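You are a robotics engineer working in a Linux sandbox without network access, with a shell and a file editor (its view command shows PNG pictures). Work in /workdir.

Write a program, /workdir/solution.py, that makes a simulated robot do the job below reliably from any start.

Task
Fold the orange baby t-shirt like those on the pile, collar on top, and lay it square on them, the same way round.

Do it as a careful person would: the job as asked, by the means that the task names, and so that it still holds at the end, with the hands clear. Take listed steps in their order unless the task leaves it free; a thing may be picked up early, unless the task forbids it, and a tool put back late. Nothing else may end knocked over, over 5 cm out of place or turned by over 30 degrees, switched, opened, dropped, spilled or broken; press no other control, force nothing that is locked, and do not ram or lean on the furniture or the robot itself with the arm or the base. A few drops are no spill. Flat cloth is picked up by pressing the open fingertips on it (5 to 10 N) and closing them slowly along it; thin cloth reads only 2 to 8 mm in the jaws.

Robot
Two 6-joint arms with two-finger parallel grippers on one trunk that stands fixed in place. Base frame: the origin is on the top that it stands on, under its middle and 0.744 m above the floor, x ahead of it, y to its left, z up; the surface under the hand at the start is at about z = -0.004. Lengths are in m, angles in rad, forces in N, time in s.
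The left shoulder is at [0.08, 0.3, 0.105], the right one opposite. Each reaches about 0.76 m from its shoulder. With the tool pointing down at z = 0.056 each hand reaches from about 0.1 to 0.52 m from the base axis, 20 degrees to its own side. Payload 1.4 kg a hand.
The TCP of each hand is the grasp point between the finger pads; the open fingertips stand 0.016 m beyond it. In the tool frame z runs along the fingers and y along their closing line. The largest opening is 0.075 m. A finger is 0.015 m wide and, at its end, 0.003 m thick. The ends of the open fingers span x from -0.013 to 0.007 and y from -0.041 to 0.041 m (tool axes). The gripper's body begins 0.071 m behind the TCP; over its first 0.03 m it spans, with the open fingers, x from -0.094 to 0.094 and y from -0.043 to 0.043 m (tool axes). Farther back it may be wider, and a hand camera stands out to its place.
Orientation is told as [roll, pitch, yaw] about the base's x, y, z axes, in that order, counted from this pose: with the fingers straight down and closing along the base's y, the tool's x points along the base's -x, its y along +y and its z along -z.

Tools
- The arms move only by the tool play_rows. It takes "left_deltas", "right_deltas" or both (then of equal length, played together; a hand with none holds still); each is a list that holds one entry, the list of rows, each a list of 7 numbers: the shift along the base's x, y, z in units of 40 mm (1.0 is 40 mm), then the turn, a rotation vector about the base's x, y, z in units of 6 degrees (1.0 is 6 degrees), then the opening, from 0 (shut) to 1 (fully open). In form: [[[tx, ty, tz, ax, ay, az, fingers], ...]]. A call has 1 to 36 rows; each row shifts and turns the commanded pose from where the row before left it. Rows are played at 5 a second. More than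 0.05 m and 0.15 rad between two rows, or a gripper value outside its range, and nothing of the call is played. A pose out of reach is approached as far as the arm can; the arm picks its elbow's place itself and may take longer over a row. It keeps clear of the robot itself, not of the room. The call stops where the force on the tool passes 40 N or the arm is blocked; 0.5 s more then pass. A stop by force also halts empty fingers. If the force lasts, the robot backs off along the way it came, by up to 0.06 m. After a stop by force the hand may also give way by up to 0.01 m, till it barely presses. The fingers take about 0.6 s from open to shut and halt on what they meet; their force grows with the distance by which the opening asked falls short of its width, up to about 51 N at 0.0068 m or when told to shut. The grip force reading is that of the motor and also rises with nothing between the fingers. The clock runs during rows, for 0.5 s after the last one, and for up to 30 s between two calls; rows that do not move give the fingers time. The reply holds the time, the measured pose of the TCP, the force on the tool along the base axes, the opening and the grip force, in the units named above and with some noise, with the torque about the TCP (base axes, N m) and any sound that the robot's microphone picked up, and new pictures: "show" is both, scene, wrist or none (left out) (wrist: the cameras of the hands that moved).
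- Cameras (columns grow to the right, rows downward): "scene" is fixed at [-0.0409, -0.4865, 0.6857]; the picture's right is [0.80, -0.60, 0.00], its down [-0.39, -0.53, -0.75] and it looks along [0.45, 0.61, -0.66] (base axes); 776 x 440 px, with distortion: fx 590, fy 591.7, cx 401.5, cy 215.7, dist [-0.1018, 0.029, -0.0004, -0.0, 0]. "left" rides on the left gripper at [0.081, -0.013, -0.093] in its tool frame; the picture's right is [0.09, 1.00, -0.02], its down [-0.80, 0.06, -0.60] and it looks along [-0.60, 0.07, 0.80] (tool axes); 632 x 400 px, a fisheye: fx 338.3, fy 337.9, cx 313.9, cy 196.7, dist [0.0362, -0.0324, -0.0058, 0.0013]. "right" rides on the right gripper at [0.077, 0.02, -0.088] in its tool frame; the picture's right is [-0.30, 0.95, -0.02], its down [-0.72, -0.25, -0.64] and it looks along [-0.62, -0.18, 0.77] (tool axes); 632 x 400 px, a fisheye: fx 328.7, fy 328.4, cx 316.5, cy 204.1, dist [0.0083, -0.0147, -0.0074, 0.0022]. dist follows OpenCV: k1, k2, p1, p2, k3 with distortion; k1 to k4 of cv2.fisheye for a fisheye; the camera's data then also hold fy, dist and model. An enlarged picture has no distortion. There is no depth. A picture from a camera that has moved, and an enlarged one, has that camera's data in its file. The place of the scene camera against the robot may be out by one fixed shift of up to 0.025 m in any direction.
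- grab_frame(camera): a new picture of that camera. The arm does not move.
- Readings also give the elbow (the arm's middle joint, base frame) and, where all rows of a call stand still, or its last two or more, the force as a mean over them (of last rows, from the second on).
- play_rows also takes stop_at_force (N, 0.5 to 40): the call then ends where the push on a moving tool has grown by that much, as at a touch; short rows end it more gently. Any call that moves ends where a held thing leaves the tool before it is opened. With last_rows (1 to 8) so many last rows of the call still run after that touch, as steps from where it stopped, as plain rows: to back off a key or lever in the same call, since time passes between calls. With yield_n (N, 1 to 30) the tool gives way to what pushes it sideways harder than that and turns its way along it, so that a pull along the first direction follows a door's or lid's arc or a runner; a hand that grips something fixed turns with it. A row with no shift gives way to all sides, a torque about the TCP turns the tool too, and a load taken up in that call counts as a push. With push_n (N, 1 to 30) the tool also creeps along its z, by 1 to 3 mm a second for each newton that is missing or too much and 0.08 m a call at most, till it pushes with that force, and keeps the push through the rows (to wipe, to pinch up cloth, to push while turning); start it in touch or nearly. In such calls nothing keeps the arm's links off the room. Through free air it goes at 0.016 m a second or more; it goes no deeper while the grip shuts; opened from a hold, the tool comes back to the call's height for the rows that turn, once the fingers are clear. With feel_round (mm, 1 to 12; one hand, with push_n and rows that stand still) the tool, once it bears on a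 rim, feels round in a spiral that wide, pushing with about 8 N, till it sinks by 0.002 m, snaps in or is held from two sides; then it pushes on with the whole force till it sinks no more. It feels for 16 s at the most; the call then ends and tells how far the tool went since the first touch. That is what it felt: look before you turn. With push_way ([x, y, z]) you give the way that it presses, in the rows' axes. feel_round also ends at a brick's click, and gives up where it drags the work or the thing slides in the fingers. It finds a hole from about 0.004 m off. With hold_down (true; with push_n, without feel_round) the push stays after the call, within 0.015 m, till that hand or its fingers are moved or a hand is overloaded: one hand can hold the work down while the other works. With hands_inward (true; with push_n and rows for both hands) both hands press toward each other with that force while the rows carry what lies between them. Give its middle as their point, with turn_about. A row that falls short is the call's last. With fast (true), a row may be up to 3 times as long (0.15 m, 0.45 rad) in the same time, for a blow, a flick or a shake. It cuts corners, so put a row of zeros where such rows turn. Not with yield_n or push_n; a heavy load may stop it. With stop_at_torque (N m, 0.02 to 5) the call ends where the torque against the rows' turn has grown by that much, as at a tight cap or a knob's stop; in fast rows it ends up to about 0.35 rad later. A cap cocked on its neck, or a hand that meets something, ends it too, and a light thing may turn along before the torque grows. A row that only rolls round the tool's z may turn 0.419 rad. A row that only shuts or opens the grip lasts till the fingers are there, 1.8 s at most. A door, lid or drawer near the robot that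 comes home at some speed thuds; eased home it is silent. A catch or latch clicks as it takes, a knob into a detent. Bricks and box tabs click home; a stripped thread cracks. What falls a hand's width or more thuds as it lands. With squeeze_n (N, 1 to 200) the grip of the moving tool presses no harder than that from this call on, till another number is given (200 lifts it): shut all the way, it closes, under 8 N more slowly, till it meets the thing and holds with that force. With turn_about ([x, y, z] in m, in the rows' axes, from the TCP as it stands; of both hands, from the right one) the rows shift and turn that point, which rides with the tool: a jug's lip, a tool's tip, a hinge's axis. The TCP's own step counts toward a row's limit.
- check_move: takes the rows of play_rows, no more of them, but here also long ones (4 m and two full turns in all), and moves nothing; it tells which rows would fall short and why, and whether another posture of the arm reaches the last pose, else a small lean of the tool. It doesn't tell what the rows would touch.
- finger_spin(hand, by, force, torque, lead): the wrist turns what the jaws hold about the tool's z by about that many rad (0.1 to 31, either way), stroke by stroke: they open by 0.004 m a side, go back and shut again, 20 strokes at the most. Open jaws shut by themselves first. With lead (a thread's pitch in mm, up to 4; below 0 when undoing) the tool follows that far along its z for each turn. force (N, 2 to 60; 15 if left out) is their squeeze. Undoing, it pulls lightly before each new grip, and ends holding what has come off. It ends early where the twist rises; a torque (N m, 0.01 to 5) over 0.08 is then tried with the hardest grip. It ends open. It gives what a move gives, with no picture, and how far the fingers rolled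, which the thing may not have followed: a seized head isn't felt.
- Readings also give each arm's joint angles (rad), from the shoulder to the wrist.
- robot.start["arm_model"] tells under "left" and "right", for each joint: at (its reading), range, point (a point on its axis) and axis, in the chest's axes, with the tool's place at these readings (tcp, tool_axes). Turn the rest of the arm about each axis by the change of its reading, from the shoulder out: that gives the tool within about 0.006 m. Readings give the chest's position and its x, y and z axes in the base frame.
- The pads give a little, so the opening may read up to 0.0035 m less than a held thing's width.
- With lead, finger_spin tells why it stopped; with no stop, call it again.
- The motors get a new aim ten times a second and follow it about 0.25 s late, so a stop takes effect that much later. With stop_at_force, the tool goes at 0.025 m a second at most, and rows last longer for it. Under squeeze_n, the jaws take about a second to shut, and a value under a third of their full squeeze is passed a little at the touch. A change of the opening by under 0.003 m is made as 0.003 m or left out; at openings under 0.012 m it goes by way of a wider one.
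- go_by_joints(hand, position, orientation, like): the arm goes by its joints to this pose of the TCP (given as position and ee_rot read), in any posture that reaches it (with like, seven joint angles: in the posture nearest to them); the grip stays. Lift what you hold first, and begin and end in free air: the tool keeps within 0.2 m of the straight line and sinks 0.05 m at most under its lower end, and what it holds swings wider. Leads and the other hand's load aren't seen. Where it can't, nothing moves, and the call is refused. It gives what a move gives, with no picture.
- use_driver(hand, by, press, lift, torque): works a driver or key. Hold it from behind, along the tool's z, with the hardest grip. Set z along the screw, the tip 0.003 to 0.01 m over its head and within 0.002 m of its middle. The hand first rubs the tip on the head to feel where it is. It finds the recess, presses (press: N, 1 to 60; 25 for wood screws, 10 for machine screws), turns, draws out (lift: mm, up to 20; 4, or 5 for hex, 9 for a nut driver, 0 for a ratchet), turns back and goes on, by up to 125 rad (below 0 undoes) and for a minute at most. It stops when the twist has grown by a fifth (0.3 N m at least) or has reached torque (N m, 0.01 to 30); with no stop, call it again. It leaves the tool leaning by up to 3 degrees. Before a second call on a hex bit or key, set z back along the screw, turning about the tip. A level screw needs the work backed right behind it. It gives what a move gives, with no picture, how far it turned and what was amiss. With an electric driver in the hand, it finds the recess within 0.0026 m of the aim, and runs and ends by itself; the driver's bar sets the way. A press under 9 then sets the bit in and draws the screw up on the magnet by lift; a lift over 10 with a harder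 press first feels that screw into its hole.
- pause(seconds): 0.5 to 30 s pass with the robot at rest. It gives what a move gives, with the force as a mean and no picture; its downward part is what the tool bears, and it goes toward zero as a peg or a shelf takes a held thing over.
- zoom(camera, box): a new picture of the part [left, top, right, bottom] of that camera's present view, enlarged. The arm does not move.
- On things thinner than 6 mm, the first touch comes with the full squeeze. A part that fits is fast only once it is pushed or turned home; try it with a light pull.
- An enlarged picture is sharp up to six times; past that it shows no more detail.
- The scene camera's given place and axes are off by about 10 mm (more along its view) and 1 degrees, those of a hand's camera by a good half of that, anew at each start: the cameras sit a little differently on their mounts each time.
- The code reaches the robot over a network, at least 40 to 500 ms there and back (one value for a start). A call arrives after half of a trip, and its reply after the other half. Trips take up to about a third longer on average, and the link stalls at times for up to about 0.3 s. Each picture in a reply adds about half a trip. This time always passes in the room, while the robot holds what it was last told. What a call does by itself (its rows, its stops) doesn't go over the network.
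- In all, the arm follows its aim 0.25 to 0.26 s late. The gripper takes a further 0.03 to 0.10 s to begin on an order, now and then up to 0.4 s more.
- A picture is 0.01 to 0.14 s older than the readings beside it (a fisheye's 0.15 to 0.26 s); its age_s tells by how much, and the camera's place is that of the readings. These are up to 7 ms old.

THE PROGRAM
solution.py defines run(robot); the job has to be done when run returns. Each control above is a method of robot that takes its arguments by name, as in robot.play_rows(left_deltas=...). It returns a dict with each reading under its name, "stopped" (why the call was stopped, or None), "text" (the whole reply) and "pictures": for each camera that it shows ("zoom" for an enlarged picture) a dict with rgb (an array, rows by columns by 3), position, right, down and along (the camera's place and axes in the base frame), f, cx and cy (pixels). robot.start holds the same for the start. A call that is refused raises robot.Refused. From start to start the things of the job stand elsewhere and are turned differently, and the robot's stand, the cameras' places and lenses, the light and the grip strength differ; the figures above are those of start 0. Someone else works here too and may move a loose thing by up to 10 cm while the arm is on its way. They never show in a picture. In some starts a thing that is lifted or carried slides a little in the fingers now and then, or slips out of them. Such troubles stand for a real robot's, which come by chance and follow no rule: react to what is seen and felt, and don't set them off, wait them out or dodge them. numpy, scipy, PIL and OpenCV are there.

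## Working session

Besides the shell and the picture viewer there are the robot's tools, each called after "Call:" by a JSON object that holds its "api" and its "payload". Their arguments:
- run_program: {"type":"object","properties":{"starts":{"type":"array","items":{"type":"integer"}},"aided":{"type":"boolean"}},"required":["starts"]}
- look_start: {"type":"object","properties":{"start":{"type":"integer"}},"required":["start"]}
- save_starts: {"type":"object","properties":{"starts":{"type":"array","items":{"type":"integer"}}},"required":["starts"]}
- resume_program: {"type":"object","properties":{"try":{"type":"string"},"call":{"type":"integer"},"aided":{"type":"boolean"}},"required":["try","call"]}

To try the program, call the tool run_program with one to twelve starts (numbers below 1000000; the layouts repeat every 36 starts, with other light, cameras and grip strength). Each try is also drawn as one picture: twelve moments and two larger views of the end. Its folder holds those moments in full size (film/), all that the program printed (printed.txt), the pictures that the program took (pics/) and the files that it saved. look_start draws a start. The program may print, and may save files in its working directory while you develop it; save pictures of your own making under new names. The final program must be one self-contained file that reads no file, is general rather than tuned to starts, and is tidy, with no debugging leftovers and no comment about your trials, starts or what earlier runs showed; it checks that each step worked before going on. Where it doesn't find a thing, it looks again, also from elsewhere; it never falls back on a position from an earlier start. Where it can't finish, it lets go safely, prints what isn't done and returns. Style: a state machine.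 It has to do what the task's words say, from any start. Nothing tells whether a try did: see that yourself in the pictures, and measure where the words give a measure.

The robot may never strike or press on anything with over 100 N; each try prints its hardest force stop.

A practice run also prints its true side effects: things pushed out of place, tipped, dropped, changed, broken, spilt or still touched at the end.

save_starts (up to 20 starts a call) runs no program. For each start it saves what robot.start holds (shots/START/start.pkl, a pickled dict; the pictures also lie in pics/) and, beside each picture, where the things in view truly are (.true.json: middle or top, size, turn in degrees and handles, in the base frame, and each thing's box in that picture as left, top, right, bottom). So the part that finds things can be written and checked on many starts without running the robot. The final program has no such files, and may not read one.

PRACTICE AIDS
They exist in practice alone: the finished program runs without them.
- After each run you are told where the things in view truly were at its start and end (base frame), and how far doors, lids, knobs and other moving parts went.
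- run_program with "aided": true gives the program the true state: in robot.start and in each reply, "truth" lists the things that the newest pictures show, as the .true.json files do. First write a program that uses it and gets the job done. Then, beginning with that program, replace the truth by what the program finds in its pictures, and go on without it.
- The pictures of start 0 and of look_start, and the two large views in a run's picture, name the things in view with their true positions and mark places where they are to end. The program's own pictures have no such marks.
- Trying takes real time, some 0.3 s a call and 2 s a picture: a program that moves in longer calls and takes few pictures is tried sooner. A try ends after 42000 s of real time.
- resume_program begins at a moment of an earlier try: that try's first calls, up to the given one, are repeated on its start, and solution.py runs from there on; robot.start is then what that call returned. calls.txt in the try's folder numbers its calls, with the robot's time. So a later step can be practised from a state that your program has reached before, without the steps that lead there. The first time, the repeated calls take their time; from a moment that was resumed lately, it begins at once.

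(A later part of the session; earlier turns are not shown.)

```bash
cd /workdir && sed -n 1,520p solution.py
```

```text
"""Folds the orange baby t-shirt and lays it on the pile.

Both hands pinch the flat shirt along its right fold line, lift it and lay it down again so that both sides and
sleeves end up underneath. The left hand then pinches that strip across its middle with the long edges of its
fingers. Lifted there, the strip hangs folded in half, and is laid on the pile with the collar on top.
"""
import copy
import functools
import re
from collections import Counter, namedtuple

import cv2
import numpy as np
from scipy.optimize import least_squares
from scipy.spatial.transform import Rotation
from scipy.stats import theilslopes

HANDS = ("left", "right")
SIDE = {"left": 1, "right": -1}
UP = np.array([0.0, 0.0, 1.0])
DOWN = np.diag([-1.0, 1.0, -1.0])                # tool axes with the fingers straight down


class Trouble(Exception):
    """A step did not work."""


# ---------------------------------------------------------------- geometry

def turn(vector):
    return cv2.Rodrigues(np.asarray(vector, float))[0]


def turn_vector(matrix):
    return Rotation.from_matrix(matrix).as_rotvec()


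def unit(degrees):
    return np.array([np.cos(np.radians(degrees)), np.sin(np.radians(degrees)), 0.0])


def heading(vector):
    return np.degrees(np.arctan2(vector[1], vector[0]))


def tool(yaw, tilt=0.0):
    """Tool axes: turned by yaw, then tilted so that the fingers point toward that heading (degrees)."""
    return turn(np.radians(tilt) * unit(yaw - 90)) @ turn(np.radians(yaw) * UP) @ DOWN


def camera_pose(data):
    axes = Rotation.from_matrix(np.array([data["right"], data["down"], data["along"]]).T).as_matrix()
    return np.array(data["position"], float), axes


class Frame:
    """A level frame on a garment: s runs from the collar down the front, t across it to the left."""

    def __init__(self, origin, yaw):
        self.origin, self.yaw = np.array(origin, float), yaw
        self.u, self.v = unit(yaw), unit(yaw + 90)

    def __call__(self, s, t, z=0.0):
        return self.origin + s * self.u + t * self.v + z * UP

    def local(self, points):
        return (np.asarray(points) - self.origin) @ np.array([self.u, self.v, UP]).T

    def toward(self, other, share):
        return Frame(self.origin + share * (other.origin - self.origin), self.yaw + share * (other.yaw - self.yaw))


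# ---------------------------------------------------------------- the arms

JOINTS = [0, 1, 3, 4, 5, 6]                      # the readings that belong to real joints
TIP = np.array([-0.003, 0.0, 0.016])             # fingertips, in the tool frame
CORNERS = np.array([[0.1, 0.0, -0.075], [0.1, 0.0, -0.11], [-0.094, 0.043, -0.071], [-0.094, -0.043, -0.071]])
STIFFNESS = np.array([80.0, 80.0, 70.0, 10.0, 10.0, 10.0])            # N m / rad
FLEX = np.array([0.0, 0.00075, 0.0024, 0.0037, 0.018, 0.0])           # rad / N m, unseen by the motors
# Likely errors of an arm: six joint zeros, its camera's turn and shift, its foot's turn and shift.
ARM_ERRORS = np.r_[0.004, 0.005, 0.009, 0.05, 0.03, 0.025, np.repeat([0.01, 0.0045, 0.009, 0.006], 3)]
# An arm as balls (link; x, y, z from its foot and radius in mm): upper arm upright, forearm level, fingers down.
BALLS = np.array([
    [0, 20, 0, 40, 65], [0, 20, 0, 100, 60], [1, 20, 0, 160, 45], [1, 20, 0, 210, 40], [1, 20, 0, 260, 42],
    [1, 20, 0, 310, 47], [1, 15, 0, 370, 60], [2, 50, 0, 410, 65], [2, 125, 0, 410, 40], [2, 175, 0, 400, 35],
    [2, 225, 0, 380, 40], [2, 268, 0, 370, 50], [3, 310, 0, 345, 25], [3, 347, 0, 298, 42], [4, 265, 0, 295, 33],
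    [5, 268, 0, 245, 32], [5, 245, 30, 205, 25], [5, 245, -30, 205, 25], [5, 305, 30, 205, 25],
    [5, 305, -30, 205, 25], [5, 255, 0, 170, 28], [5, 232, 0, 135, 14], [5, 200, 0, 252, 12], [5, 150, 0, 228, 28]])
POST = np.array([[20, 70], [70, 42]] + [[z, 18] for z in range(110, 520, 30)]) / 1000    # the trunk: z and radius
LINK = BALLS[:, 0]
WRIST = slice(12, 16)
RADII = np.r_[BALLS[:, 4] / 1000, BALLS[:, 4] / 1000, POST[:, 1]]
_OWNER, _LINK = np.repeat([0, 1, 2], [len(BALLS), len(BALLS), len(POST)]), np.r_[LINK, LINK, [0] * len(POST)]
PAIRS = np.where((_OWNER[:, None] < _OWNER) | (_OWNER[:, None] == _OWNER) & (_LINK[:, None] < 2) & (_LINK > 2))
_WIDE_BERTH = (_OWNER[PAIRS[0]] != _OWNER[PAIRS[1]]) & ((_OWNER[PAIRS[1]] == 1) | (_LINK[PAIRS[0]] < 3))
CLEARANCE = np.where(_WIDE_BERTH, 0.05, 0.015)


class Arm:
    """Kinematics of one arm. Poses are those of the fingertips; q are true joint angles, not the motors'."""

    def __init__(self, model, chest, picture):
        self.zero = np.array(model["at"])[JOINTS]
        self.points = np.array(model["point"])[JOINTS] + chest
        self.axes = np.array(model["axis"])[JOINTS]
        self.axes /= np.linalg.norm(self.axes, axis=1)[:, None]
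        self.rest = Rotation.from_matrix(np.array(model["tool_axes"]).T).as_matrix()
        self.tip = np.array(model["tcp"]) + chest + self.rest @ TIP
        self.foot = self.points[0] * [1, 1, 0]
        self.balls = self.foot + BALLS[:, 1:4] / 1000
        p, a = self.points, self.axes
        wrist = p[4] + a[4] * np.linalg.solve(np.array([a[4], -a[5], np.cross(a[4], a[5])]).T, p[5] - p[4])[0]
        self.wrist = self.rest.T @ (wrist - self.tip)
        self.links = [np.hypot(*(p[1] - p[0])[:2])] + [
            np.linalg.norm(np.cross(d, a[1])) for d in (p[2] - p[1], p[3] - p[2], wrist - p[3])]
        self.signs = np.sign([a[0, 2], 1, 1, 1, a[4, 0], a[5, 2]])
        place, axes = camera_pose(picture)
        self.lens, self.lens_axes = self.rest.T @ (place - self.tip), self.rest.T @ axes
        self.sight = self.lens_axes @ [0.0, -0.22, 0.975]    # the middle of the view above the fingers
        self.balls[-1, 1] += self.lens[1]
        self.ranges = np.array(model["range"])[JOINTS].T + [[0.06], [-0.06]]
        self.offsets = np.zeros(6)
        self.set_errors(np.zeros(18))
        self.offsets = self.zero - self.exact(self.tip, self.rest)
        self.ranges[0, 2] = self.offsets[2] + 0.25           # the elbow stays a little bent
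        self.set_errors(np.zeros(18))
        square = self.offsets + np.radians([0, 0, 90, -90, 0, 0])
        (self.tip, self.rest, self.points, self.axes, _), self.zero = self.chain(square), square

    def set_errors(self, errors):
        self.errors = errors
        self.low, self.high = self.ranges + errors[:6]
        self.foot_turn = turn(errors[12:15])
        self.foot_shift = self.foot + errors[15:18] - self.foot_turn @ self.foot

    def chain(self, q, as_read=False):
        """Fingertips, tool axes, each joint's point and axis, and the middles of the balls."""
        rot, shift = (np.eye(3), np.zeros(3)) if as_read else (self.foot_turn, self.foot_shift)
        points, axes, balls = [], [], []
        for link, (point, axis, angle) in enumerate(zip(self.points, self.axes, q - self.zero)):
            points.append(rot @ point + shift)
            axes.append(rot @ axis)
            rot = rot @ turn(axis * angle)
            shift = points[-1] - rot @ point
            balls.append(self.balls[LINK == link] @ rot.T + shift)
        return rot @ self.tip + shift, rot @ self.rest, np.array(points), np.array(axes), np.vstack(balls)

    def pose(self, q):
        return Pose(*self.chain(q)[:2])

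    def slack(self, q):
        """How far the joints stand from their motors: zero errors, and flex under the arm's weight."""
        tip, _, points, axes, _ = self.chain(q)
        ends = np.vstack([points, tip])
        torques = np.zeros(6)
        for link, weight in enumerate([15.0, 10.0, 4.5, 4.0, 6.0], 1):
            torques[:link + 1] -= weight * np.cross(axes, ends[link:link + 2].mean(0) - points)[:link + 1, 2]
        return self.errors[:6] + FLEX * torques

    def true_angles(self, motors):
        return motors + self.slack(motors)

    def command(self, q):
        """The pose to tell the robot, so that its joints come to stand at q."""
        return self.chain(q - self.slack(q), as_read=True)[:2]

    def camera(self, motors):
        tip, rot, _ = self.pose(self.true_angles(motors))
        return tip + rot @ (self.lens + self.errors[9:12]), rot @ turn(self.errors[6:9]) @ self.lens_axes

    def exact(self, tip, rot):
        """Joint angles for a pose, whatever their ranges."""
        l0, l1, l2, l3 = self.links
        tip, rot = self.foot_turn.T @ (tip - self.foot_shift), self.foot_turn.T @ rot
        w = tip + rot @ self.wrist - self.foot - self.points[1] * UP
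        swing = np.arctan2(w[1], w[0])
        m = turn(-swing * UP) @ rot
        pitch = np.arctan2(-m[0, 2], -m[2, 2])
        x, z = np.hypot(w[0], w[1]) - l0 + l3 * np.sin(pitch), w[2] + l3 * np.cos(pitch)
        r = np.hypot(x, z)
        upper = np.arctan2(x, z) - np.arccos(np.clip((r * r + l1 * l1 - l2 * l2) / (2 * r * l1), -1, 1))
        elbow = np.arccos(np.clip((r * r - l1 * l1 - l2 * l2) / (2 * l1 * l2), -1, 1))
        angles = [swing, upper, elbow, pitch - upper - elbow,
                  np.arcsin(np.clip(m[1, 2], -1, 1)), np.arctan2(-m[1, 0], m[1, 1])]
        return np.array(angles) * self.signs + self.offsets

    def misfit(self, q, goal, floor, pile):
        """Weighted errors of q against a goal pose, each followed by its slopes."""
        tip, rot, points, axes, balls = self.chain(q)

        def term(weight, point, error):
            return weight * np.c_[error, np.cross(axes, point - points).T]

        offset, direction, weights = goal.care
        point, wrist = tip + rot @ offset, tip + rot @ self.wrist
        outward = np.cross(axes[1], UP)
        limits = [outward @ term(30, wrist, wrist - self.foot - 0.07 * outward)]
        limits += [UP @ term(100, corner, corner - min(floor, goal.tip[2]) - 0.006)
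                   for corner in tip + (CORNERS - TIP) @ rot.T]
        for ball, radius in zip(balls[WRIST], RADII[WRIST]) if pile else ():
            gap = ball - pile(*np.clip(pile.local(ball), [0, -0.085, -1], [0.18, 0.085, 0]))
            way = gap / (np.linalg.norm(gap) + 1e-9)
            limits.append(way @ term(60, ball, gap - (radius + 0.022) * way))
        return np.vstack([term(150, point, point - goal.tip - goal.rot @ offset),
                          0.3 * np.c_[turn_vector(rot @ goal.rot.T), axes.T],
                          np.diag(weights) @ np.c_[(rot - goal.rot) @ direction, np.cross(axes, rot @ direction).T],
                          [limit * (limit[0] < 0) for limit in limits]])

    def body(self, q):
        """The balls' middles as the robot reckons them, and their slopes."""
        _, _, points, axes, balls = self.chain(q - self.errors[:6], as_read=True)
        return balls, np.cross(axes, balls[:, None] - points) * (np.arange(6) <= LINK[:, None])[..., None]

    def pressing(self, q, force, offset):
        """Joint aims that make the soft joints, standing at q, press down with a force at an offset from the tips."""
        tip, _, points, axes, _ = self.chain(q)
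        aim = q - force * np.cross(axes, tip + offset - points)[:, 2] / STIFFNESS
        return np.clip(aim, self.low - 0.02, self.high + 0.02)


# What counts where a pose can't be met: a point from the fingertips, a tool direction, and that one's weights.
ANY_WAY = (np.zeros(3), UP, [0, 0, 0])
LEVEL_JAWS = (np.zeros(3), np.array([0.0, 1.0, 0.0]), [2, 2, 5])
Pose = namedtuple("Pose", "tip rot care", defaults=[ANY_WAY])


class Rig:
    """Moves the hands. A goal maps hands to poses; a posture maps hands to joint angles."""

    def __init__(self, robot):
        self.robot, self.reading = robot, robot.start
        chest = np.array(robot.start["chest position"])
        self.arms = {h: Arm(robot.start["arm_model"][h], chest, robot.start["pictures"][h]) for h in HANDS}
        self.posture, self.command = {}, {}
        self.start_from_readings(HANDS)
        self.opening = {h: 1.0 for h in HANDS}
        self.table, self.pile = -0.004, None

    def start_from_readings(self, hands):
        for h in hands:
            rot = Rotation.from_euler("xyz", self.reading[h + "_ee_rot"]).as_matrix() @ DOWN
            self.command[h] = np.array(self.reading[h + "_position"]) + rot @ TIP, rot
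            self.posture[h] = self.arms[h].true_angles(self.motors(h))

    def set_errors(self, hand, errors):
        self.posture[hand] = self.posture[hand] + errors[:6] - self.arms[hand].errors[:6]
        self.arms[hand].set_errors(errors)

    def motors(self, hand):
        return np.array(self.reading[hand + "_joint angles"])[JOINTS]

    def aim(self, hand):
        return self.arms[hand].pose(self.posture[hand])

    def tip(self, hand):
        return self.arms[hand].pose(self.arms[hand].true_angles(self.motors(hand))).tip

    def width(self, hand):
        return self.reading[hand + "_grip_width"]

    def holds(self, hand):
        return self.opening[hand] == 0 and 0.001 < self.width(hand) < 0.02

    def crowding(self, posture):
        """By how much the closest pairs of balls fall short of their clearance, each followed by its slopes."""
        (left, left_slopes), (right, right_slopes) = (self.arms[h].body(posture[h]) for h in HANDS)
        middles = np.vstack([left, right, POST[:, :1] * UP])
        slopes = np.zeros((len(middles), 12, 3))
        slopes[:len(left), :6], slopes[len(left):2 * len(left), 6:] = left_slopes, right_slopes
        a, b = PAIRS
        lengths = np.linalg.norm(middles[a] - middles[b], axis=1)
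        gaps = lengths - RADII[a] - RADII[b] - CLEARANCE
        return np.array([np.r_[gaps[i], (slopes[a[i]] - slopes[b[i]]) @ (middles[a[i]] - middles[b[i]]) / lengths[i]]
                         * (gaps[i] < 0) for i in np.argsort(gaps)[:6]])

    def solve(self, goal, near, afresh=False):
        """The posture that puts the fingertips at the goal, the tools as near to its axes as the room allows."""
        moving = np.repeat([h in goal for h in HANDS], 6)
        hands = [h for h in HANDS if h in goal]
        low, high, first, exact = np.hstack([
            (self.arms[h].low, self.arms[h].high, near[h], self.arms[h].exact(*goal[h][:2])) for h in hands])

        def posture(x):
            return dict(near, **dict(zip(hands, np.reshape(x, (-1, 6)))))

        @functools.lru_cache(1)
        def terms(*x):
            qs = posture(x)
            rows = [40 * self.crowding(qs)[:, np.r_[True, moving]]]
            for i, h in enumerate(hands):
                own = self.arms[h].misfit(qs[h], goal[h], self.table, self.pile)
                rows.append(np.c_[own[:, 0], own[:, 1:] @ np.eye(6, len(x), 6 * i)])
            return np.vstack(rows + [0.03 * np.c_[x - first, np.eye(len(x))]])

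        def descend(start):
            fit = least_squares(lambda x: terms(*start + x)[:, 0], 0 * start, lambda x: terms(*start + x)[:, 1:],
                                (low - start, high - start), x_scale=0.03, ftol=1e-4, max_nfev=150)
            return fit.cost, start + fit.x

        if np.all((exact > low) & (exact < high)) and abs(terms(*exact)[:-len(exact), 0]).max() < 0.1:
            return posture(exact)
        fits = [descend(np.clip(start, low + 0.01, high - 0.01)) for start in ([first, exact] if afresh else [first])]
        return posture(min(fits, key=lambda fit: fit[0])[1])

    def postures(self, goals, afresh=False):
        """The present posture, and one for each of the goals in turn."""
        postures = [dict(self.posture)]
        for goal in goals:
            postures.append(self.solve(goal, postures[-1], afresh and len(postures) == 1))
        return postures

    def plan(self, goals, step=0.04, afresh=False):
        """Postures, row by row, that take the fingertips along straight lines; afresh, the first leg may curve."""
        knots, path = self.postures(goals, afresh), []
        for goal, before, after in zip(goals, knots, knots[1:]):
            ends = {h: (self.arms[h].pose(before[h]), self.arms[h].pose(after[h])) for h in goal}
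            swing = max(abs(after[h] - before[h]).max() for h in goal)
            count = max(int(swing / 0.15), *(self.rows_between(a, b, step, 0.13) for a, b in ends.values()))
            for f in np.arange(1, count) / count:
                between = {}
                for h, (a, b) in ends.items():
                    tip, rot, _ = self.arms[h].pose(before[h] + f * (after[h] - before[h]))
                    line = a.tip + f * (b.tip - a.tip)
                    curve = np.r_[tip[:2], max(tip[2], line[2])]
                    between[h] = Pose(curve, rot) if afresh and before is knots[0] else Pose(line, rot, goal[h].care)
                path.append(self.solve(between, path[-1] if path else before))
            path.append(after)
        return path

    @staticmethod
    def rows_between(a, b, step, angle):
        far = max(np.linalg.norm(b[0] - a[0]) / step, np.linalg.norm(turn_vector(b[1] @ a[1].T)) / angle)
        return max(1, int(np.ceil(far)))

    def commands(self, posture):
        return {h: self.arms[h].command(posture[h]) for h in HANDS}

    def rows(self, path, openings):
        """The arguments that make the robot go through the postures."""
        poses = [self.command] + [self.commands(posture) for posture in path]
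        return {h + "_deltas": [[np.r_[(b[h][0] - a[h][0] - (b[h][1] - a[h][1]) @ TIP) / 0.04,
                                       turn_vector(b[h][1] @ a[h][1].T) / np.radians(6), opening[h]].tolist()
                                 for a, b, opening in zip(poses, poses[1:], openings)]] for h in HANDS}

    def free(self, path):
        """Whether the robot can go through the postures without meeting itself."""
        picks = [path[i] for i in np.unique(np.linspace(0, len(path) - 1, 36).round().astype(int))]
        text = self.robot.check_move(**self.rows(picks, [self.opening] * len(picks)))["text"]
        return "fall short" not in text

    def play(self, path, openings=None, **options):
        """Goes through the postures, with one change of the openings for each; passes over rows that fall short."""
        todo, short_rows = [], 0
        for posture, opening in zip(path, openings or [{}] * len(path)):
            self.opening = dict(self.opening, **opening)
            todo.append((dict(self.posture, **posture), self.opening))
        while todo:
            part, last, poses = [], self.posture, self.command
            while todo and len(part) < 36:
                posture, opening = todo[0]
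                aims = self.commands(posture)
                if max(self.rows_between(poses[h], aims[h], 0.046, 0.142) for h in HANDS) > 1:
                    todo.insert(0, ({h: (last[h] + posture[h]) / 2 for h in HANDS}, opening))
                else:
                    part.append(todo.pop(0))
                    last, poses = posture, aims
            self.reading = self.robot.play_rows(**self.rows(*zip(*part)), **options)
            short = {key.split()[0]: int(re.search(r"\d+", text).group())
                     for key, text in self.reading.items() if "out of reach" in key}
            done = min(short.values(), default=len(part))
            self.posture, self.command = dict(part[done - 1][0]), self.commands(part[done - 1][0])
            self.start_from_readings(HANDS if self.reading["stopped"] else short)
            todo, short_rows = part[done:] + todo, short_rows + bool(short)
            if self.reading["stopped"] or short_rows > 8:
                raise Trouble("a move was cut short")

    def move(self, goals, step=0.04, settle=0, opening=None, **options):
        path = self.plan(goals, step)
        path += path[-1:] * settle
        self.play(path, None if opening is None else [{h: opening for h in goals[-1]}] * len(path), **options)

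    def travel(self, goal, opening=None):
        """Goes through free air, in any posture, if the way is clear."""
        path = self.plan([goal], afresh=True)
        if not self.free(path):
            return False
        self.play(path + 2 * path[-1:], [opening or {}] * (len(path) + 2))
        return True

    def shift(self, hands, offsets, care=ANY_WAY, **options):
        """Moves the hands through offsets from their present aims."""
        self.move([{h: Pose(self.aim(h).tip + offset, self.aim(h).rot, care) for h in hands}
                   for offset in offsets], **options)

    def pinch(self, hand, pose, force, offset=0.0, other_goal=()):
        """From just over the pose: presses the open fingers on the cloth, shuts them slowly and eases off."""
        arm, spot = self.arms[hand], pose.tip

        def over(point, height):
            return self.solve({hand: pose._replace(tip=point + height * UP)}, self.posture)[hand]

        self.move([dict(other_goal, **{hand: pose._replace(tip=spot + 0.02 * UP)})], settle=1)
        aim = spot + 0.7 * (spot - self.tip(hand)) * [1, 1, 0]
        self.play([{hand: over(aim, height)} for height in np.linspace(0.016, -0.008, 7)]
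                  + [{hand: arm.pressing(over(aim, -0.004), share * force, offset)} for share in (0.25, 0.4, 0.6, 0.6)])
        aim[2] = self.tip(hand)[2]
        touch = over(aim, 0)
        closing = self.opening[hand] * np.r_[1, np.linspace(1, 0, 6), 0]
        self.play([{hand: arm.pressing(touch, force + 0.2 * (i % 2), offset)} for i in range(len(closing))],
                  [{hand: value} for value in closing])
        errors = arm.errors.copy()
        errors[[11, 17]] -= np.clip(self.tip(hand)[2] - self.table, -0.012, 0.012)      # the tips are on the table
        self.play([{hand: arm.pressing(touch, force / 2, offset)}, {hand: over(aim, 0.008)}])
        if self.holds(hand):
            self.set_errors(hand, errors)
        return self.width(hand)

    def pat(self, hand, over, on, force, offset):
        """Goes by one pose to another, presses down there for a moment and comes back."""
        path = self.plan([{hand: over}])
        above, touch = path[-1], self.solve({hand: on}, path[-1])
        halfway = {hand: (above[hand] + touch[hand]) / 2}
        press = [{hand: self.arms[hand].pressing(touch[hand], share * force, offset)}
                 for share in (0.3, 0.6, 0.9, 1, 0.95, 0.5)]
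        self.play(path + [above, halfway, touch] + press + [touch, halfway, above])

    def let_go(self, hands, away=0.0, opening=0.2):
        """Opens and draws the fingers off the cloth along away, then up."""
        self.shift(hands, [0.0005 * i * UP for i in (1, 2, 3)], opening=opening)
        self.shift(hands, [away + 0.008 * UP, 1.3 * away + 0.06 * UP], step=0.02)

    def picture(self, hand):
        self.reading = dict(self.reading, **self.robot.grab_frame(camera=hand))
        return Picture(self.reading["pictures"][hand], self.arms[hand].camera(self.motors(hand)))

    def look(self, hand, pose):
        """The picture from that pose; None if the hand can't go there."""
        return self.picture(hand) if self.travel({hand: pose}, None if self.holds(hand) else {hand: 1.0}) else None

    def facing(self, hand, target, yaw, distance):
        """An easy pose in which the camera sees the target, facing along yaw."""
        arm = self.arms[hand]
        rot = tool(yaw - heading(DOWN @ arm.lens_axes[:, 2]))
        for _ in range(4):
            tip = target - rot @ (arm.lens + distance * arm.sight)
            tip[2] = max(tip[2], self.table + 0.12)
            rot = arm.pose(self.solve({hand: Pose(tip, rot)}, self.posture, afresh=True)[hand]).rot
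        return Pose(tip, rot)

    def above(self, hand, target, bearing, aside, height):
        """A pose in which the camera looks down on the target; it faces away from the arm's foot at bearing 0."""
        arm = self.arms[hand]
        yaw = heading(target - arm.foot) + bearing
        view = aside * unit(yaw) + 0.03 * unit(yaw - bearing) - height * UP
        rot = tool(yaw - heading(DOWN @ arm.lens_axes[:, 2]))
        axis = np.cross(rot @ arm.sight, view)
        rot = turn(axis / np.linalg.norm(axis) * np.arctan2(np.linalg.norm(axis), rot @ arm.sight @ view)) @ rot
        return Pose(target - view - rot @ arm.lens, rot, (arm.lens, arm.sight, [3, 3, 3]))


# ---------------------------------------------------------------- seeing

_HALF = np.array([[0.344, 0.132], [0.134, 0.134], [0.1555, 0.175], [0.079, 0.220],
                  [0.038, 0.150], [-0.004, 0.055], [-0.014, 0.046], [-0.004, 0.0295]])
OUTLINE = np.vstack([_HALF, [[0.0, 0.0]], _HALF[::-1] * [1, -1]])     # the flat shirt, as (s, t)
FLAT_BOX = np.array([[0.0, -0.2], [0.33, 0.2]])
STAR_AT = 0.1153                                                       # s of the print on its front
_ANGLES = np.pi + np.arange(10) * np.pi / 5
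STAR = np.tile([0.0406, 0.0181], 5)[:, None] * np.c_[np.cos(_ANGLES), np.sin(_ANGLES)]
STAR_AREA = cv2.contourArea(STAR.astype(np.float32))
_FOLDED_HALF = np.array([[0.173, 0.057], [0.155, 0.071], [0.06, 0.079], [0.018, 0.074], [0.007, 0.042]])
FOLDED_OUTLINE = np.vstack([_FOLDED_HALF, [[0.013, 0.0]], _FOLDED_HALF[::-1] * [1, -1]])
FOLDED_BOX = np.array([[0.0, -0.0815], [0.178, 0.0815]])
FOLDED_STAR_AT = 0.127
STRIP_LENGTH = 0.336
STRIP_BOX = np.array([[-0.01, -0.077], [STRIP_LENGTH, 0.077]])


def polygon_distance(points, polygon):
    """Distance of points from an anticlockwise polygon (below 0 inside), and its outward normal there."""
    sides = np.roll(polygon, -1, 0) - polygon
    gaps = points[:, None, :2] - polygon
    gaps = gaps - np.clip((gaps * sides).sum(2) / (sides * sides).sum(1), 0, 1)[..., None] * sides
    nearest = (gaps * gaps).sum(2).argmin(1)
    gaps = gaps[np.arange(len(points)), nearest]
    normals = (sides[:, ::-1] * [1, -1] / np.hypot(*sides.T)[:, None])[nearest]
    return np.copysign(np.hypot(*gaps.T), (gaps * normals).sum(1)), normals


def align(points, outline, frame):
    """Shifts and turns a frame till its outline meets the points; also tells the share of them that it meets."""
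    for scale in np.geomspace(0.015, 0.003, 14):
        local = frame.local(points)
        gap, normal = polygon_distance(local, outline)
        slope = np.c_[normal, local[:, 0] * normal[:, 1] - local[:, 1] * normal[:, 0]]
        weighted = slope.T / (1 + (gap / scale) ** 2)
        step = np.linalg.solve(weighted @ slope + np.diag([1, 1, 0.02]), weighted @ gap)
        frame = Frame(frame(*step[:2]), frame.yaw + np.degrees(step[2]))
    return frame, np.sum(abs(gap) < 0.008) / max(len(gap), 40)


class Picture:
    """A hand camera's picture, with its colours sorted and the camera's place and axes."""

    def __init__(self, data, pose=None):
        self.place, self.axes = pose or camera_pose(data)
        self.matrix = np.array([[data["f"], 0, data["cx"]], [0, data.get("fy", data["f"]), data["cy"]], [0, 0, 1.0]])
        self.fisheye = data.get("model") == "fisheye"
        self.dist = np.array(data.get("dist", np.zeros(5)), float)
        image = cv2.GaussianBlur(data["rgb"].astype(np.float32), (0, 0), 0.8) + 3
        light = image.mean(2)
        white = np.median(image[light > np.percentile(light, 93)], axis=0)
        for _ in range(2):
            tint = np.log(image / white)
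            neutral = (np.ptp(tint, axis=2) < 0.2) & (tint.mean(2) > -0.5)
            white = np.median(image[neutral], axis=0) if neutral.any() else white
        red, green, blue = np.moveaxis(np.log(image / white), 2, 0)
        self.light = (image / white).mean(2)
        self.warmth = red - blue
        orange = (self.warmth > 0.5) & (red - green > 0.22) & (green - blue > 0.08) & (self.light > 0.12)
```

```bash
cd /workdir && sed -n 520,800p solution.py
```

```text
        orange = (self.warmth > 0.5) & (red - green > 0.22) & (green - blue > 0.08) & (self.light > 0.12)
        self.orange = cv2.morphologyEx(orange.astype(np.uint8), cv2.MORPH_OPEN, np.ones((3, 3)))
        self.blue = ((self.warmth < -0.22) & (blue > green) & (self.light > 0.25)).astype(np.uint8)
        self.pale = ((abs(self.warmth) < 0.25) & (self.light > 0.55)).astype(np.uint8)

    def rays(self, pixels):
        """Unit rays in the camera's axes."""
        undistort = cv2.fisheye.undistortPoints if self.fisheye else cv2.undistortPoints
        flat = undistort(np.vstack([pixels, [0.0, 0.0]])[:, None], self.matrix, self.dist)[:-1, 0]
        rays = np.c_[flat, np.ones(len(flat))]
        return rays / np.linalg.norm(rays, axis=1)[:, None]

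    def ground(self, pixels, height):
        """Where pixels lie on a level plane."""
        rays = self.rays(pixels) @ self.axes.T
        return self.place + rays * ((height - self.place[2]) / np.minimum(rays[:, 2], -0.05))[:, None]

    def pixels(self, points):
        local = ((np.asarray(points, float) - self.place) @ self.axes).reshape(-1, 1, 3)
        local[..., 2] = np.maximum(local[..., 2], 0.25 * np.hypot(local[..., 0], local[..., 1]) + 1e-6)
        project = cv2.fisheye.projectPoints if self.fisheye else cv2.projectPoints
        return project(local, np.zeros(3), np.zeros(3), self.matrix, self.dist)[0].reshape(*np.shape(points)[:-1], 2)

    def sample(self, mask, points):
        """The values of a mask at a grid of points; 0 outside the picture."""
        return cv2.remap(mask, self.pixels(points).astype(np.float32), None, cv2.INTER_NEAREST)

    def middle(self, mask, near):
        """The middle of the mask's patch that has the most area around a point, at that point's height; or None."""
        x, y = np.mgrid[-0.35:0.35:0.005, -0.35:0.35:0.005]
        points = near + np.dstack([x, y, 0 * x])
        seen = self.sample(mask, points)
        patches = cv2.connectedComponents(seen)[1]
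        best = patches == np.bincount(patches.ravel(), np.ravel(seen * np.exp(-(x * x + y * y) / 0.02))).argmax()
        return points[best].mean(0) if seen[best].sum() >= 60 else None

    def starred(self, mask, height):
        """The patch of a mask that bears the star: its rim's and the star's pixels, and the star's frame."""
        contours, tree = cv2.findContours(mask, cv2.RETR_CCOMP, cv2.CHAIN_APPROX_NONE)
        best = (0.006, None)
        for contour, links in zip(contours, tree[0] if contours else []):
            if links[3] < 0 or len(contour) < 40:
                continue
            points = self.ground(contour[:, 0], height)
            m = cv2.moments((points[:, :2] * 1000).astype(np.float32))
            size = np.sqrt(m["m00"] / STAR_AREA) / 1000
            if not 0.6 < size < 1.5:
                continue
            middle = np.array([m["m10"], m["m01"], 0]) / m["m00"] / 1000 + height * UP
            spokes = (points - middle)[:, :2] @ [1, 1j]
            star = Frame(middle, np.degrees(np.angle(-np.sum(spokes ** 5 / abs(spokes) ** 3))) / 5)
            misfit = np.std(polygon_distance(star.local(points) / size, STAR)[0])
            if misfit < best[0]:
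                best = (misfit, (contours[links[3]][:, 0], contour[:, 0], star))
        return best[1]

    def clear(self, pixels):
        """Those of the pixels that lie neither at the picture's rim nor at the dark fingers."""
        hidden = cv2.dilate((self.light < 0.3).astype(np.uint8), np.ones((7, 7)))
        hidden[:4] = hidden[-4:] = hidden[:, :4] = hidden[:, -4:] = 1
        return pixels[hidden[pixels[:, 1], pixels[:, 0]] == 0]

    def beside_table(self, pixels):
        """Those of the pixels that border on the bare table."""
        near = cv2.dilate(self.pale, np.ones((7, 7)))
        near[:4] = near[-4:] = near[:, :4] = near[:, -4:] = 0
        return pixels[near[pixels[:, 1], pixels[:, 0]] > 0]

    def outline(self, mask, frame, box, height):
        """Points nearby at which the mask's patches that reach into a box border on the bare table."""
        inside = np.dstack(np.mgrid[box[0, 0]:box[1, 0]:0.01, box[0, 1]:box[1, 1]:0.01])
        patches = cv2.connectedComponents(mask, ltype=cv2.CV_16U)[1]
        own = mask * np.isin(patches, self.sample(patches, frame(inside[..., :1], inside[..., 1:], height)))
        rims = [contour[:, 0] for contour in cv2.findContours(own, cv2.RETR_EXTERNAL, cv2.CHAIN_APPROX_NONE)[0]]
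        points = self.ground(self.beside_table(np.vstack([[0, 0], *rims]))[::3], frame.origin[2] + height)
        return points[np.linalg.norm(points - self.place, axis=1) < 0.5]


def frame_from_star(star, star_at, points, outline):
    """Of the five frames that a star allows, the one whose outline lies nearest to the points."""
    frames = [Frame(star.origin - star_at * unit(yaw), yaw) for yaw in star.yaw + 72 * np.arange(-2, 3)]
    return min(frames, key=lambda frame: np.minimum(abs(polygon_distance(frame.local(points), outline)[0]), 0.04).sum())


def sight_flat_shirt(picture, height):
    """The camera's place and axes in the flat shirt's frame, with their weights, or None."""
    found = picture.starred(picture.orange, height)
    if found is None:
        return None
    rim, star_rim, star = found
    rim = picture.beside_table(rim)[::4]
    if len(rim) < 60:
        return None
    frame = frame_from_star(star, STAR_AT, picture.ground(rim, height), OUTLINE)
    place, axes = frame.local(picture.place), turn(-np.radians(frame.yaw) * UP) @ picture.axes
    rays = picture.rays(np.vstack([rim, star_rim[::3]]))
    for scale in np.geomspace(0.03, 0.002, 22):
        d = rays @ axes.T
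        d[:, 2] = np.minimum(d[:, 2], -0.1)
        arm = -d * (place[2] / d[:, 2:])
        gap, normal = (np.concatenate(part) for part in zip(
            polygon_distance((place + arm)[:len(rim)], OUTLINE),
            polygon_distance((place + arm)[len(rim):], STAR + [STAR_AT, 0])))
        normal = np.c_[normal, -(normal * d[:, :2]).sum(1) / d[:, 2]]
        slope = np.c_[np.cross(arm, normal), normal]
        weight = 1 / (1 + (gap / scale) ** 2) / (scale ** 2 + 1e-4 * (slope[:, :3] ** 2).sum(1))
        info = slope.T @ (slope * weight[:, None])
        step = np.linalg.solve(info + np.diag([200.0] * 3 + [5e3] * 3), -slope.T @ (weight * gap))
        place, axes = place + step[3:], turn(step[:3]) @ axes
    return dict(place=place, axes=axes, info=info, fit=np.mean(abs(gap[:len(rim)]) < 0.004))


def calibrate(arms, sights, table):
    """Fits the shirt's frame and the arms' errors to sights of the shirt. None if they disagree."""
    arms = copy.deepcopy(arms)
    spread = np.r_[ARM_ERRORS, ARM_ERRORS, 1.0, 1.0, 0.008, 3.0, 0.025]
    first = sights[0]
    place, axes = arms[first["hand"]].camera(first["motors"])
    yaw = heading((axes @ first["axes"].T)[:, 0])
    prior = np.r_[np.zeros(36), Frame(place, yaw)(*-first["place"])[:2], table, np.radians(yaw), 1.0]
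    x = prior.copy()
    for _ in range(5):
        for i, hand in enumerate(HANDS):
            arms[hand].set_errors(x[18 * i:18 * i + 18])
        origin, spin, size = x[36:39], turn(x[39] * UP), x[40]
        info, pull, misfit = np.diag(spread ** -2.0), (prior - x) / spread ** 2, []
        for sight in sights:
            arm, at = arms[sight["hand"]], 18 * HANDS.index(sight["hand"])
            place, axes = arm.camera(sight["motors"])
            _, rot, points, hinges, _ = arm.chain(arm.true_angles(sight["motors"]))
            seen = spin @ sight["place"]
            gap = np.r_[turn_vector(spin @ sight["axes"] @ axes.T), origin + size * seen - place]
            slope = np.zeros((6, len(x)))
            for column, about, through in ((at, hinges, points), (at + 6, rot.T, place),
                                           (at + 12, np.eye(3), arm.foot), (39, -UP[None], origin)):
                slope[:, column:column + len(about)] = np.c_[about, np.cross(about, place - through)].T
            slope[3:, at + 9:at + 12], slope[3:, at + 15:at + 18] = rot, np.eye(3)
            slope[3:, 36:39], slope[3:, 40] = -np.eye(3), -seen
            both, play = np.kron(np.eye(2), spin), 0.0025 * slope[:, at:at + 6]
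            weight = np.linalg.inv(0.25 * both @ np.linalg.inv(sight["info"] + np.eye(6)) @ both.T + play @ play.T)
            info, pull = info + slope.T @ weight @ slope, pull + slope.T @ weight @ gap
            misfit.append(gap @ weight @ gap)
        x = x + np.linalg.solve(info, pull)
    if max(misfit) > 60:
        return None
    return Frame(origin - 0.002 * UP, heading(spin[:, 0])), {h: arms[h].errors for h in HANDS}


def locate_folded(pictures, colour, height):
    """The frame on top of a folded shirt, from pictures taken from different sides; None if they don't show one."""
    finds = [(p, p.starred(getattr(p, colour), height)) for p in pictures if p]
    finds = [(p, *found) for p, found in finds if found]
    if len(finds) < 2:
        return None
    rays = [(star.origin - p.place) / np.linalg.norm(star.origin - p.place) for p, _, _, star in finds]
    across = [np.eye(3) - np.outer(ray, ray) for ray in rays]
    prior = 0.1 * np.outer(UP, UP)
    star = np.linalg.solve(sum(across) + prior,
                           sum(m @ find[0].place for m, find in zip(across, finds)) + prior @ (height * UP))
    miss = max(np.linalg.norm(m @ (star - find[0].place)) for m, find in zip(across, finds))
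    points = np.vstack([p.ground(p.clear(rim)[::3], star[2] - 0.008) for p, rim, _, _ in finds])
    points = points[np.linalg.norm(points - star, axis=1) < 0.16]
    rough = frame_from_star(Frame(star, finds[-1][3].yaw), FOLDED_STAR_AT, points, FOLDED_OUTLINE)
    frame, fit = align(points, FOLDED_OUTLINE, rough)
    return frame if fit > 0.65 and miss < 0.008 else None


def measure_strip(picture, expected):
    """The frame on the middle line of the shirt with its sides folded under; None if no such strip is seen."""
    table, yaw = expected.origin[2], expected.yaw
    points = picture.outline(picture.orange, expected, STRIP_BOX, 0.006)
    if len(points) < 60:
        return None
    centre, sides, angle = cv2.minAreaRect(points[:, :2].astype(np.float32))
    rough = Frame([*centre, table], yaw + (angle + 90 * (sides[0] > sides[1]) - yaw) % 180 - 90)
    local = rough.local(points)
    edges = [local[(abs(local[:, 0] - 0.02) < 0.12) & (side * local[:, 1] > 0.03)] for side in (1, -1)]
    if min(map(len, edges)) < 25:
        return None
    left, right = (np.array(theilslopes(edge[:, 1], edge[:, 0])[:2]) for edge in edges)
    slope, offset = (left + right) / 2
    middle = Frame(rough(0, offset), rough.yaw + np.degrees(slope))
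    s, t, _ = middle.local(points).T
    ends = [s[(abs(t) < 0.03) & (side * s > 0.11)] for side in (-1, 1)]
    if min(map(len, ends)) < 3:
        return None
    neck, hem = map(np.median, ends)
    if not (0.29 < hem - neck < 0.38 and 0.11 < left[1] - right[1] < 0.2):
        return None
    return Frame(middle((neck + hem - STRIP_LENGTH) / 2, 0), middle.yaw)


def overhang(picture, mask, frame, box, height):
    """How far the mask's patches in a box reach out of it: at the collar, right, far end and left. None if unseen."""
    grid = np.dstack(np.mgrid[-0.12:box[1, 0] + 0.12:0.003, -0.2:0.2:0.003])
    seen = picture.sample(mask, frame(grid[..., :1], grid[..., 1:], height))
    patches = cv2.connectedComponents(cv2.morphologyEx(seen, cv2.MORPH_OPEN, np.ones((3, 3))))[1]
    inside = np.all((grid > box[0]) & (grid < box[1]), axis=2)
    points = grid[np.isin(patches, patches[inside]) & (patches > 0)]
    return np.r_[box[0] - points.min(0), points.max(0) - box[1]] if len(points) >= 60 else None


def area_within(picture, mask, middle, radius):
    """The area that a mask covers of a level disc."""
    x, y = np.mgrid[-radius:radius:0.002, -radius:radius:0.002]
    return picture.sample(mask, middle + np.dstack([x, y, 0 * x]))[np.hypot(x, y) < radius].sum() * 0.002 ** 2


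# ---------------------------------------------------------------- the job

TRIES = 4                                        # how often a state may be entered
PILE_HEIGHT, SHIRT_HEIGHT = 0.055, 0.03          # usual heights of the pile and of the folded shirt
PILE_PLACES = ((0.33, 0.42), (0.25, 0.55), (0.5, 0.3))               # where to look for the pile
PILE_VIEWS = ((100, 0.0, 0.3), (100, 0.09, 0.26), (-100, 0.09, 0.26), (-70, 0.13, 0.24), (70, 0.13, 0.24))

# The side folds. Ways are (s, t, z) in the frame in which the strip is laid.
SIDE_GRIP = {"left": (0.026, -0.076), "right": (0.324, -0.063)}      # on the flat shirt's right fold line
STRIP_PLACE, STRIP_YAW = (0.16, 0.075), -22                          # where neither arm is in the other's way
SIDE_WAY = {
    "left": [(0.022, 0.0, 0.25), (0.022, -0.07, 0.315), (0.022, -0.07, 0.287), (0.022, 0.03, 0.195),
             (0.022, 0.086, 0.157), (0.022, -0.001, 0.082), (0.022, -0.041, 0.04), (0.022, -0.076, 0.012)],
    "right": [(0.328, 0.0, 0.25), (0.328, -0.07, 0.315), (0.328, -0.09, 0.285), (0.32, -0.04, 0.195),
              (0.328, 0.073, 0.131), (0.328, 0.017, 0.068), (0.328, -0.028, 0.032), (0.328, -0.063, 0.012)]}
# Fingers that lean back hold a longer piece of the fold line, so the sleeve hangs higher and would land later.
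SIDE_WAY_PER_DEGREE = np.outer([0, 1, 1, 1, 1, 0.5, 0.25, 0], [0, 0.0004, 0.00025])

# The half fold. Ways are (s, t toward the fingertips, z, lean) in the frame on top of the pile.
HALF_GRIP = (0.163, 0.043)                       # s and t of the fingertips on the strip
EDGE_TILT = -36                                  # lays the fingers' long edges along the fold
FOLD_LINE, _, FOLD_UP = tool(0, EDGE_TILT) * [[-1], [1], [1]]
SPOUT = 0.027                                    # how far held cloth stands out of the jaws before it hangs
HANGER = -HALF_GRIP[1] * FOLD_LINE - SPOUT * FOLD_UP                 # the point that it hangs from, in the tool frame
SQUARE_FOLD = (HANGER, FOLD_LINE, [2, 2, 2])
LEVEL_FOLD = (HANGER, FOLD_LINE, [0.6, 0.6, 2])
# The hanging ends are lowered behind the pile and drawn over its edge; where there's no room they are set down on it.
DRAW_OVER = np.array([(-0.045, 0, 0.18, 0), (-0.045, 0, 0.143, 0), (-0.03, 0, 0.135, 0),
                      (0.025, 0, 0.128, 0), (0.087, 0, 0.096, 15)])
SET_DOWN = np.array([(0.04, 0.011, 0.18, -20), (-0.013, 0.011, 0.17, -25), (-0.023, 0.008, 0.135, -30),
                     (0.042, 0, 0.11, -25), (0.102, 0, 0.063, 0)])
# Where the fold is let go: s and z for each lean of the hand.
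LAY_END = np.array([(0.133, 0.06, -80), (0.139, 0.04, -40), (0.14, 0.022, 0), (0.13, 0.03, 40), (0.116, 0.045, 80)])
LAY_TURN = -2                                    # makes up for the pinched shoulder, which stays a little wider
SWEEP = ((0.02, 0.008), (0.06, 0.014), (0.08, 0.07), (0.06, 0.13))   # s and z by which the open hand leaves
SET_DOWN_SKEW = -1.5                             # of the pinch: a hem that is set down strays toward the wrist
Way = namedtuple("Way", "side lean skew knots")

PATS = ((0.125, 0), (0.145, 0), (0.158, 1), (0.162, -1))             # s of the foremost finger, and toward which side


def half_hold(side, frame, s, z, lean=0.0, care=SQUARE_FOLD):
    """The pose from which the half fold hangs at s and z, with the fingers pointing to a side and leaning forward."""
    rot = turn(np.radians(lean) * frame.v) @ tool(frame.yaw - 90 * side, EDGE_TILT)
    return Pose(frame(s, 0, z - SPOUT * np.cos(np.radians(lean))) - rot @ HANGER, rot, care)


def pat_pose(side, frame, twist, s, toward, z):
    """The pose in which the open fingers' long edges lie level and reach up to s; twisted, they go toward a side."""
    along, across, _ = abs(unit(twist))
    middle = Frame(frame(s - 0.0375 * along - 0.059 * across, 0.045 * across * toward), frame.yaw + twist)
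    return half_hold(side, Frame(middle(0, 0.016 * side), middle.yaw), 0, z)


def fold_angles(side, frame, rot):
    """How far a held half fold slopes, is turned against the frame and leans forward, in degrees."""
    line, up = frame.local(frame.origin + [side * rot @ FOLD_LINE, rot @ FOLD_UP])
    return np.degrees([np.arcsin(line[2]), np.arctan2(-line[0], line[1]), np.arctan2(up[0], up[2])])


def left_goals(poses):
    return [{"left": pose} for pose in poses]


class Job:
    """The state machine. Each state does one step, checks it and returns the next state."""

    def __init__(self, robot):
        self.rig = Rig(robot)
        self.shirt = self.strip = self.pile = self.way = None
        self.tilts = {}                          # of the side pinches; they are kept, so as not to twist the cloth
        self.visits = Counter()
        self.resume = self.survey                # where to go on from with empty hands
```

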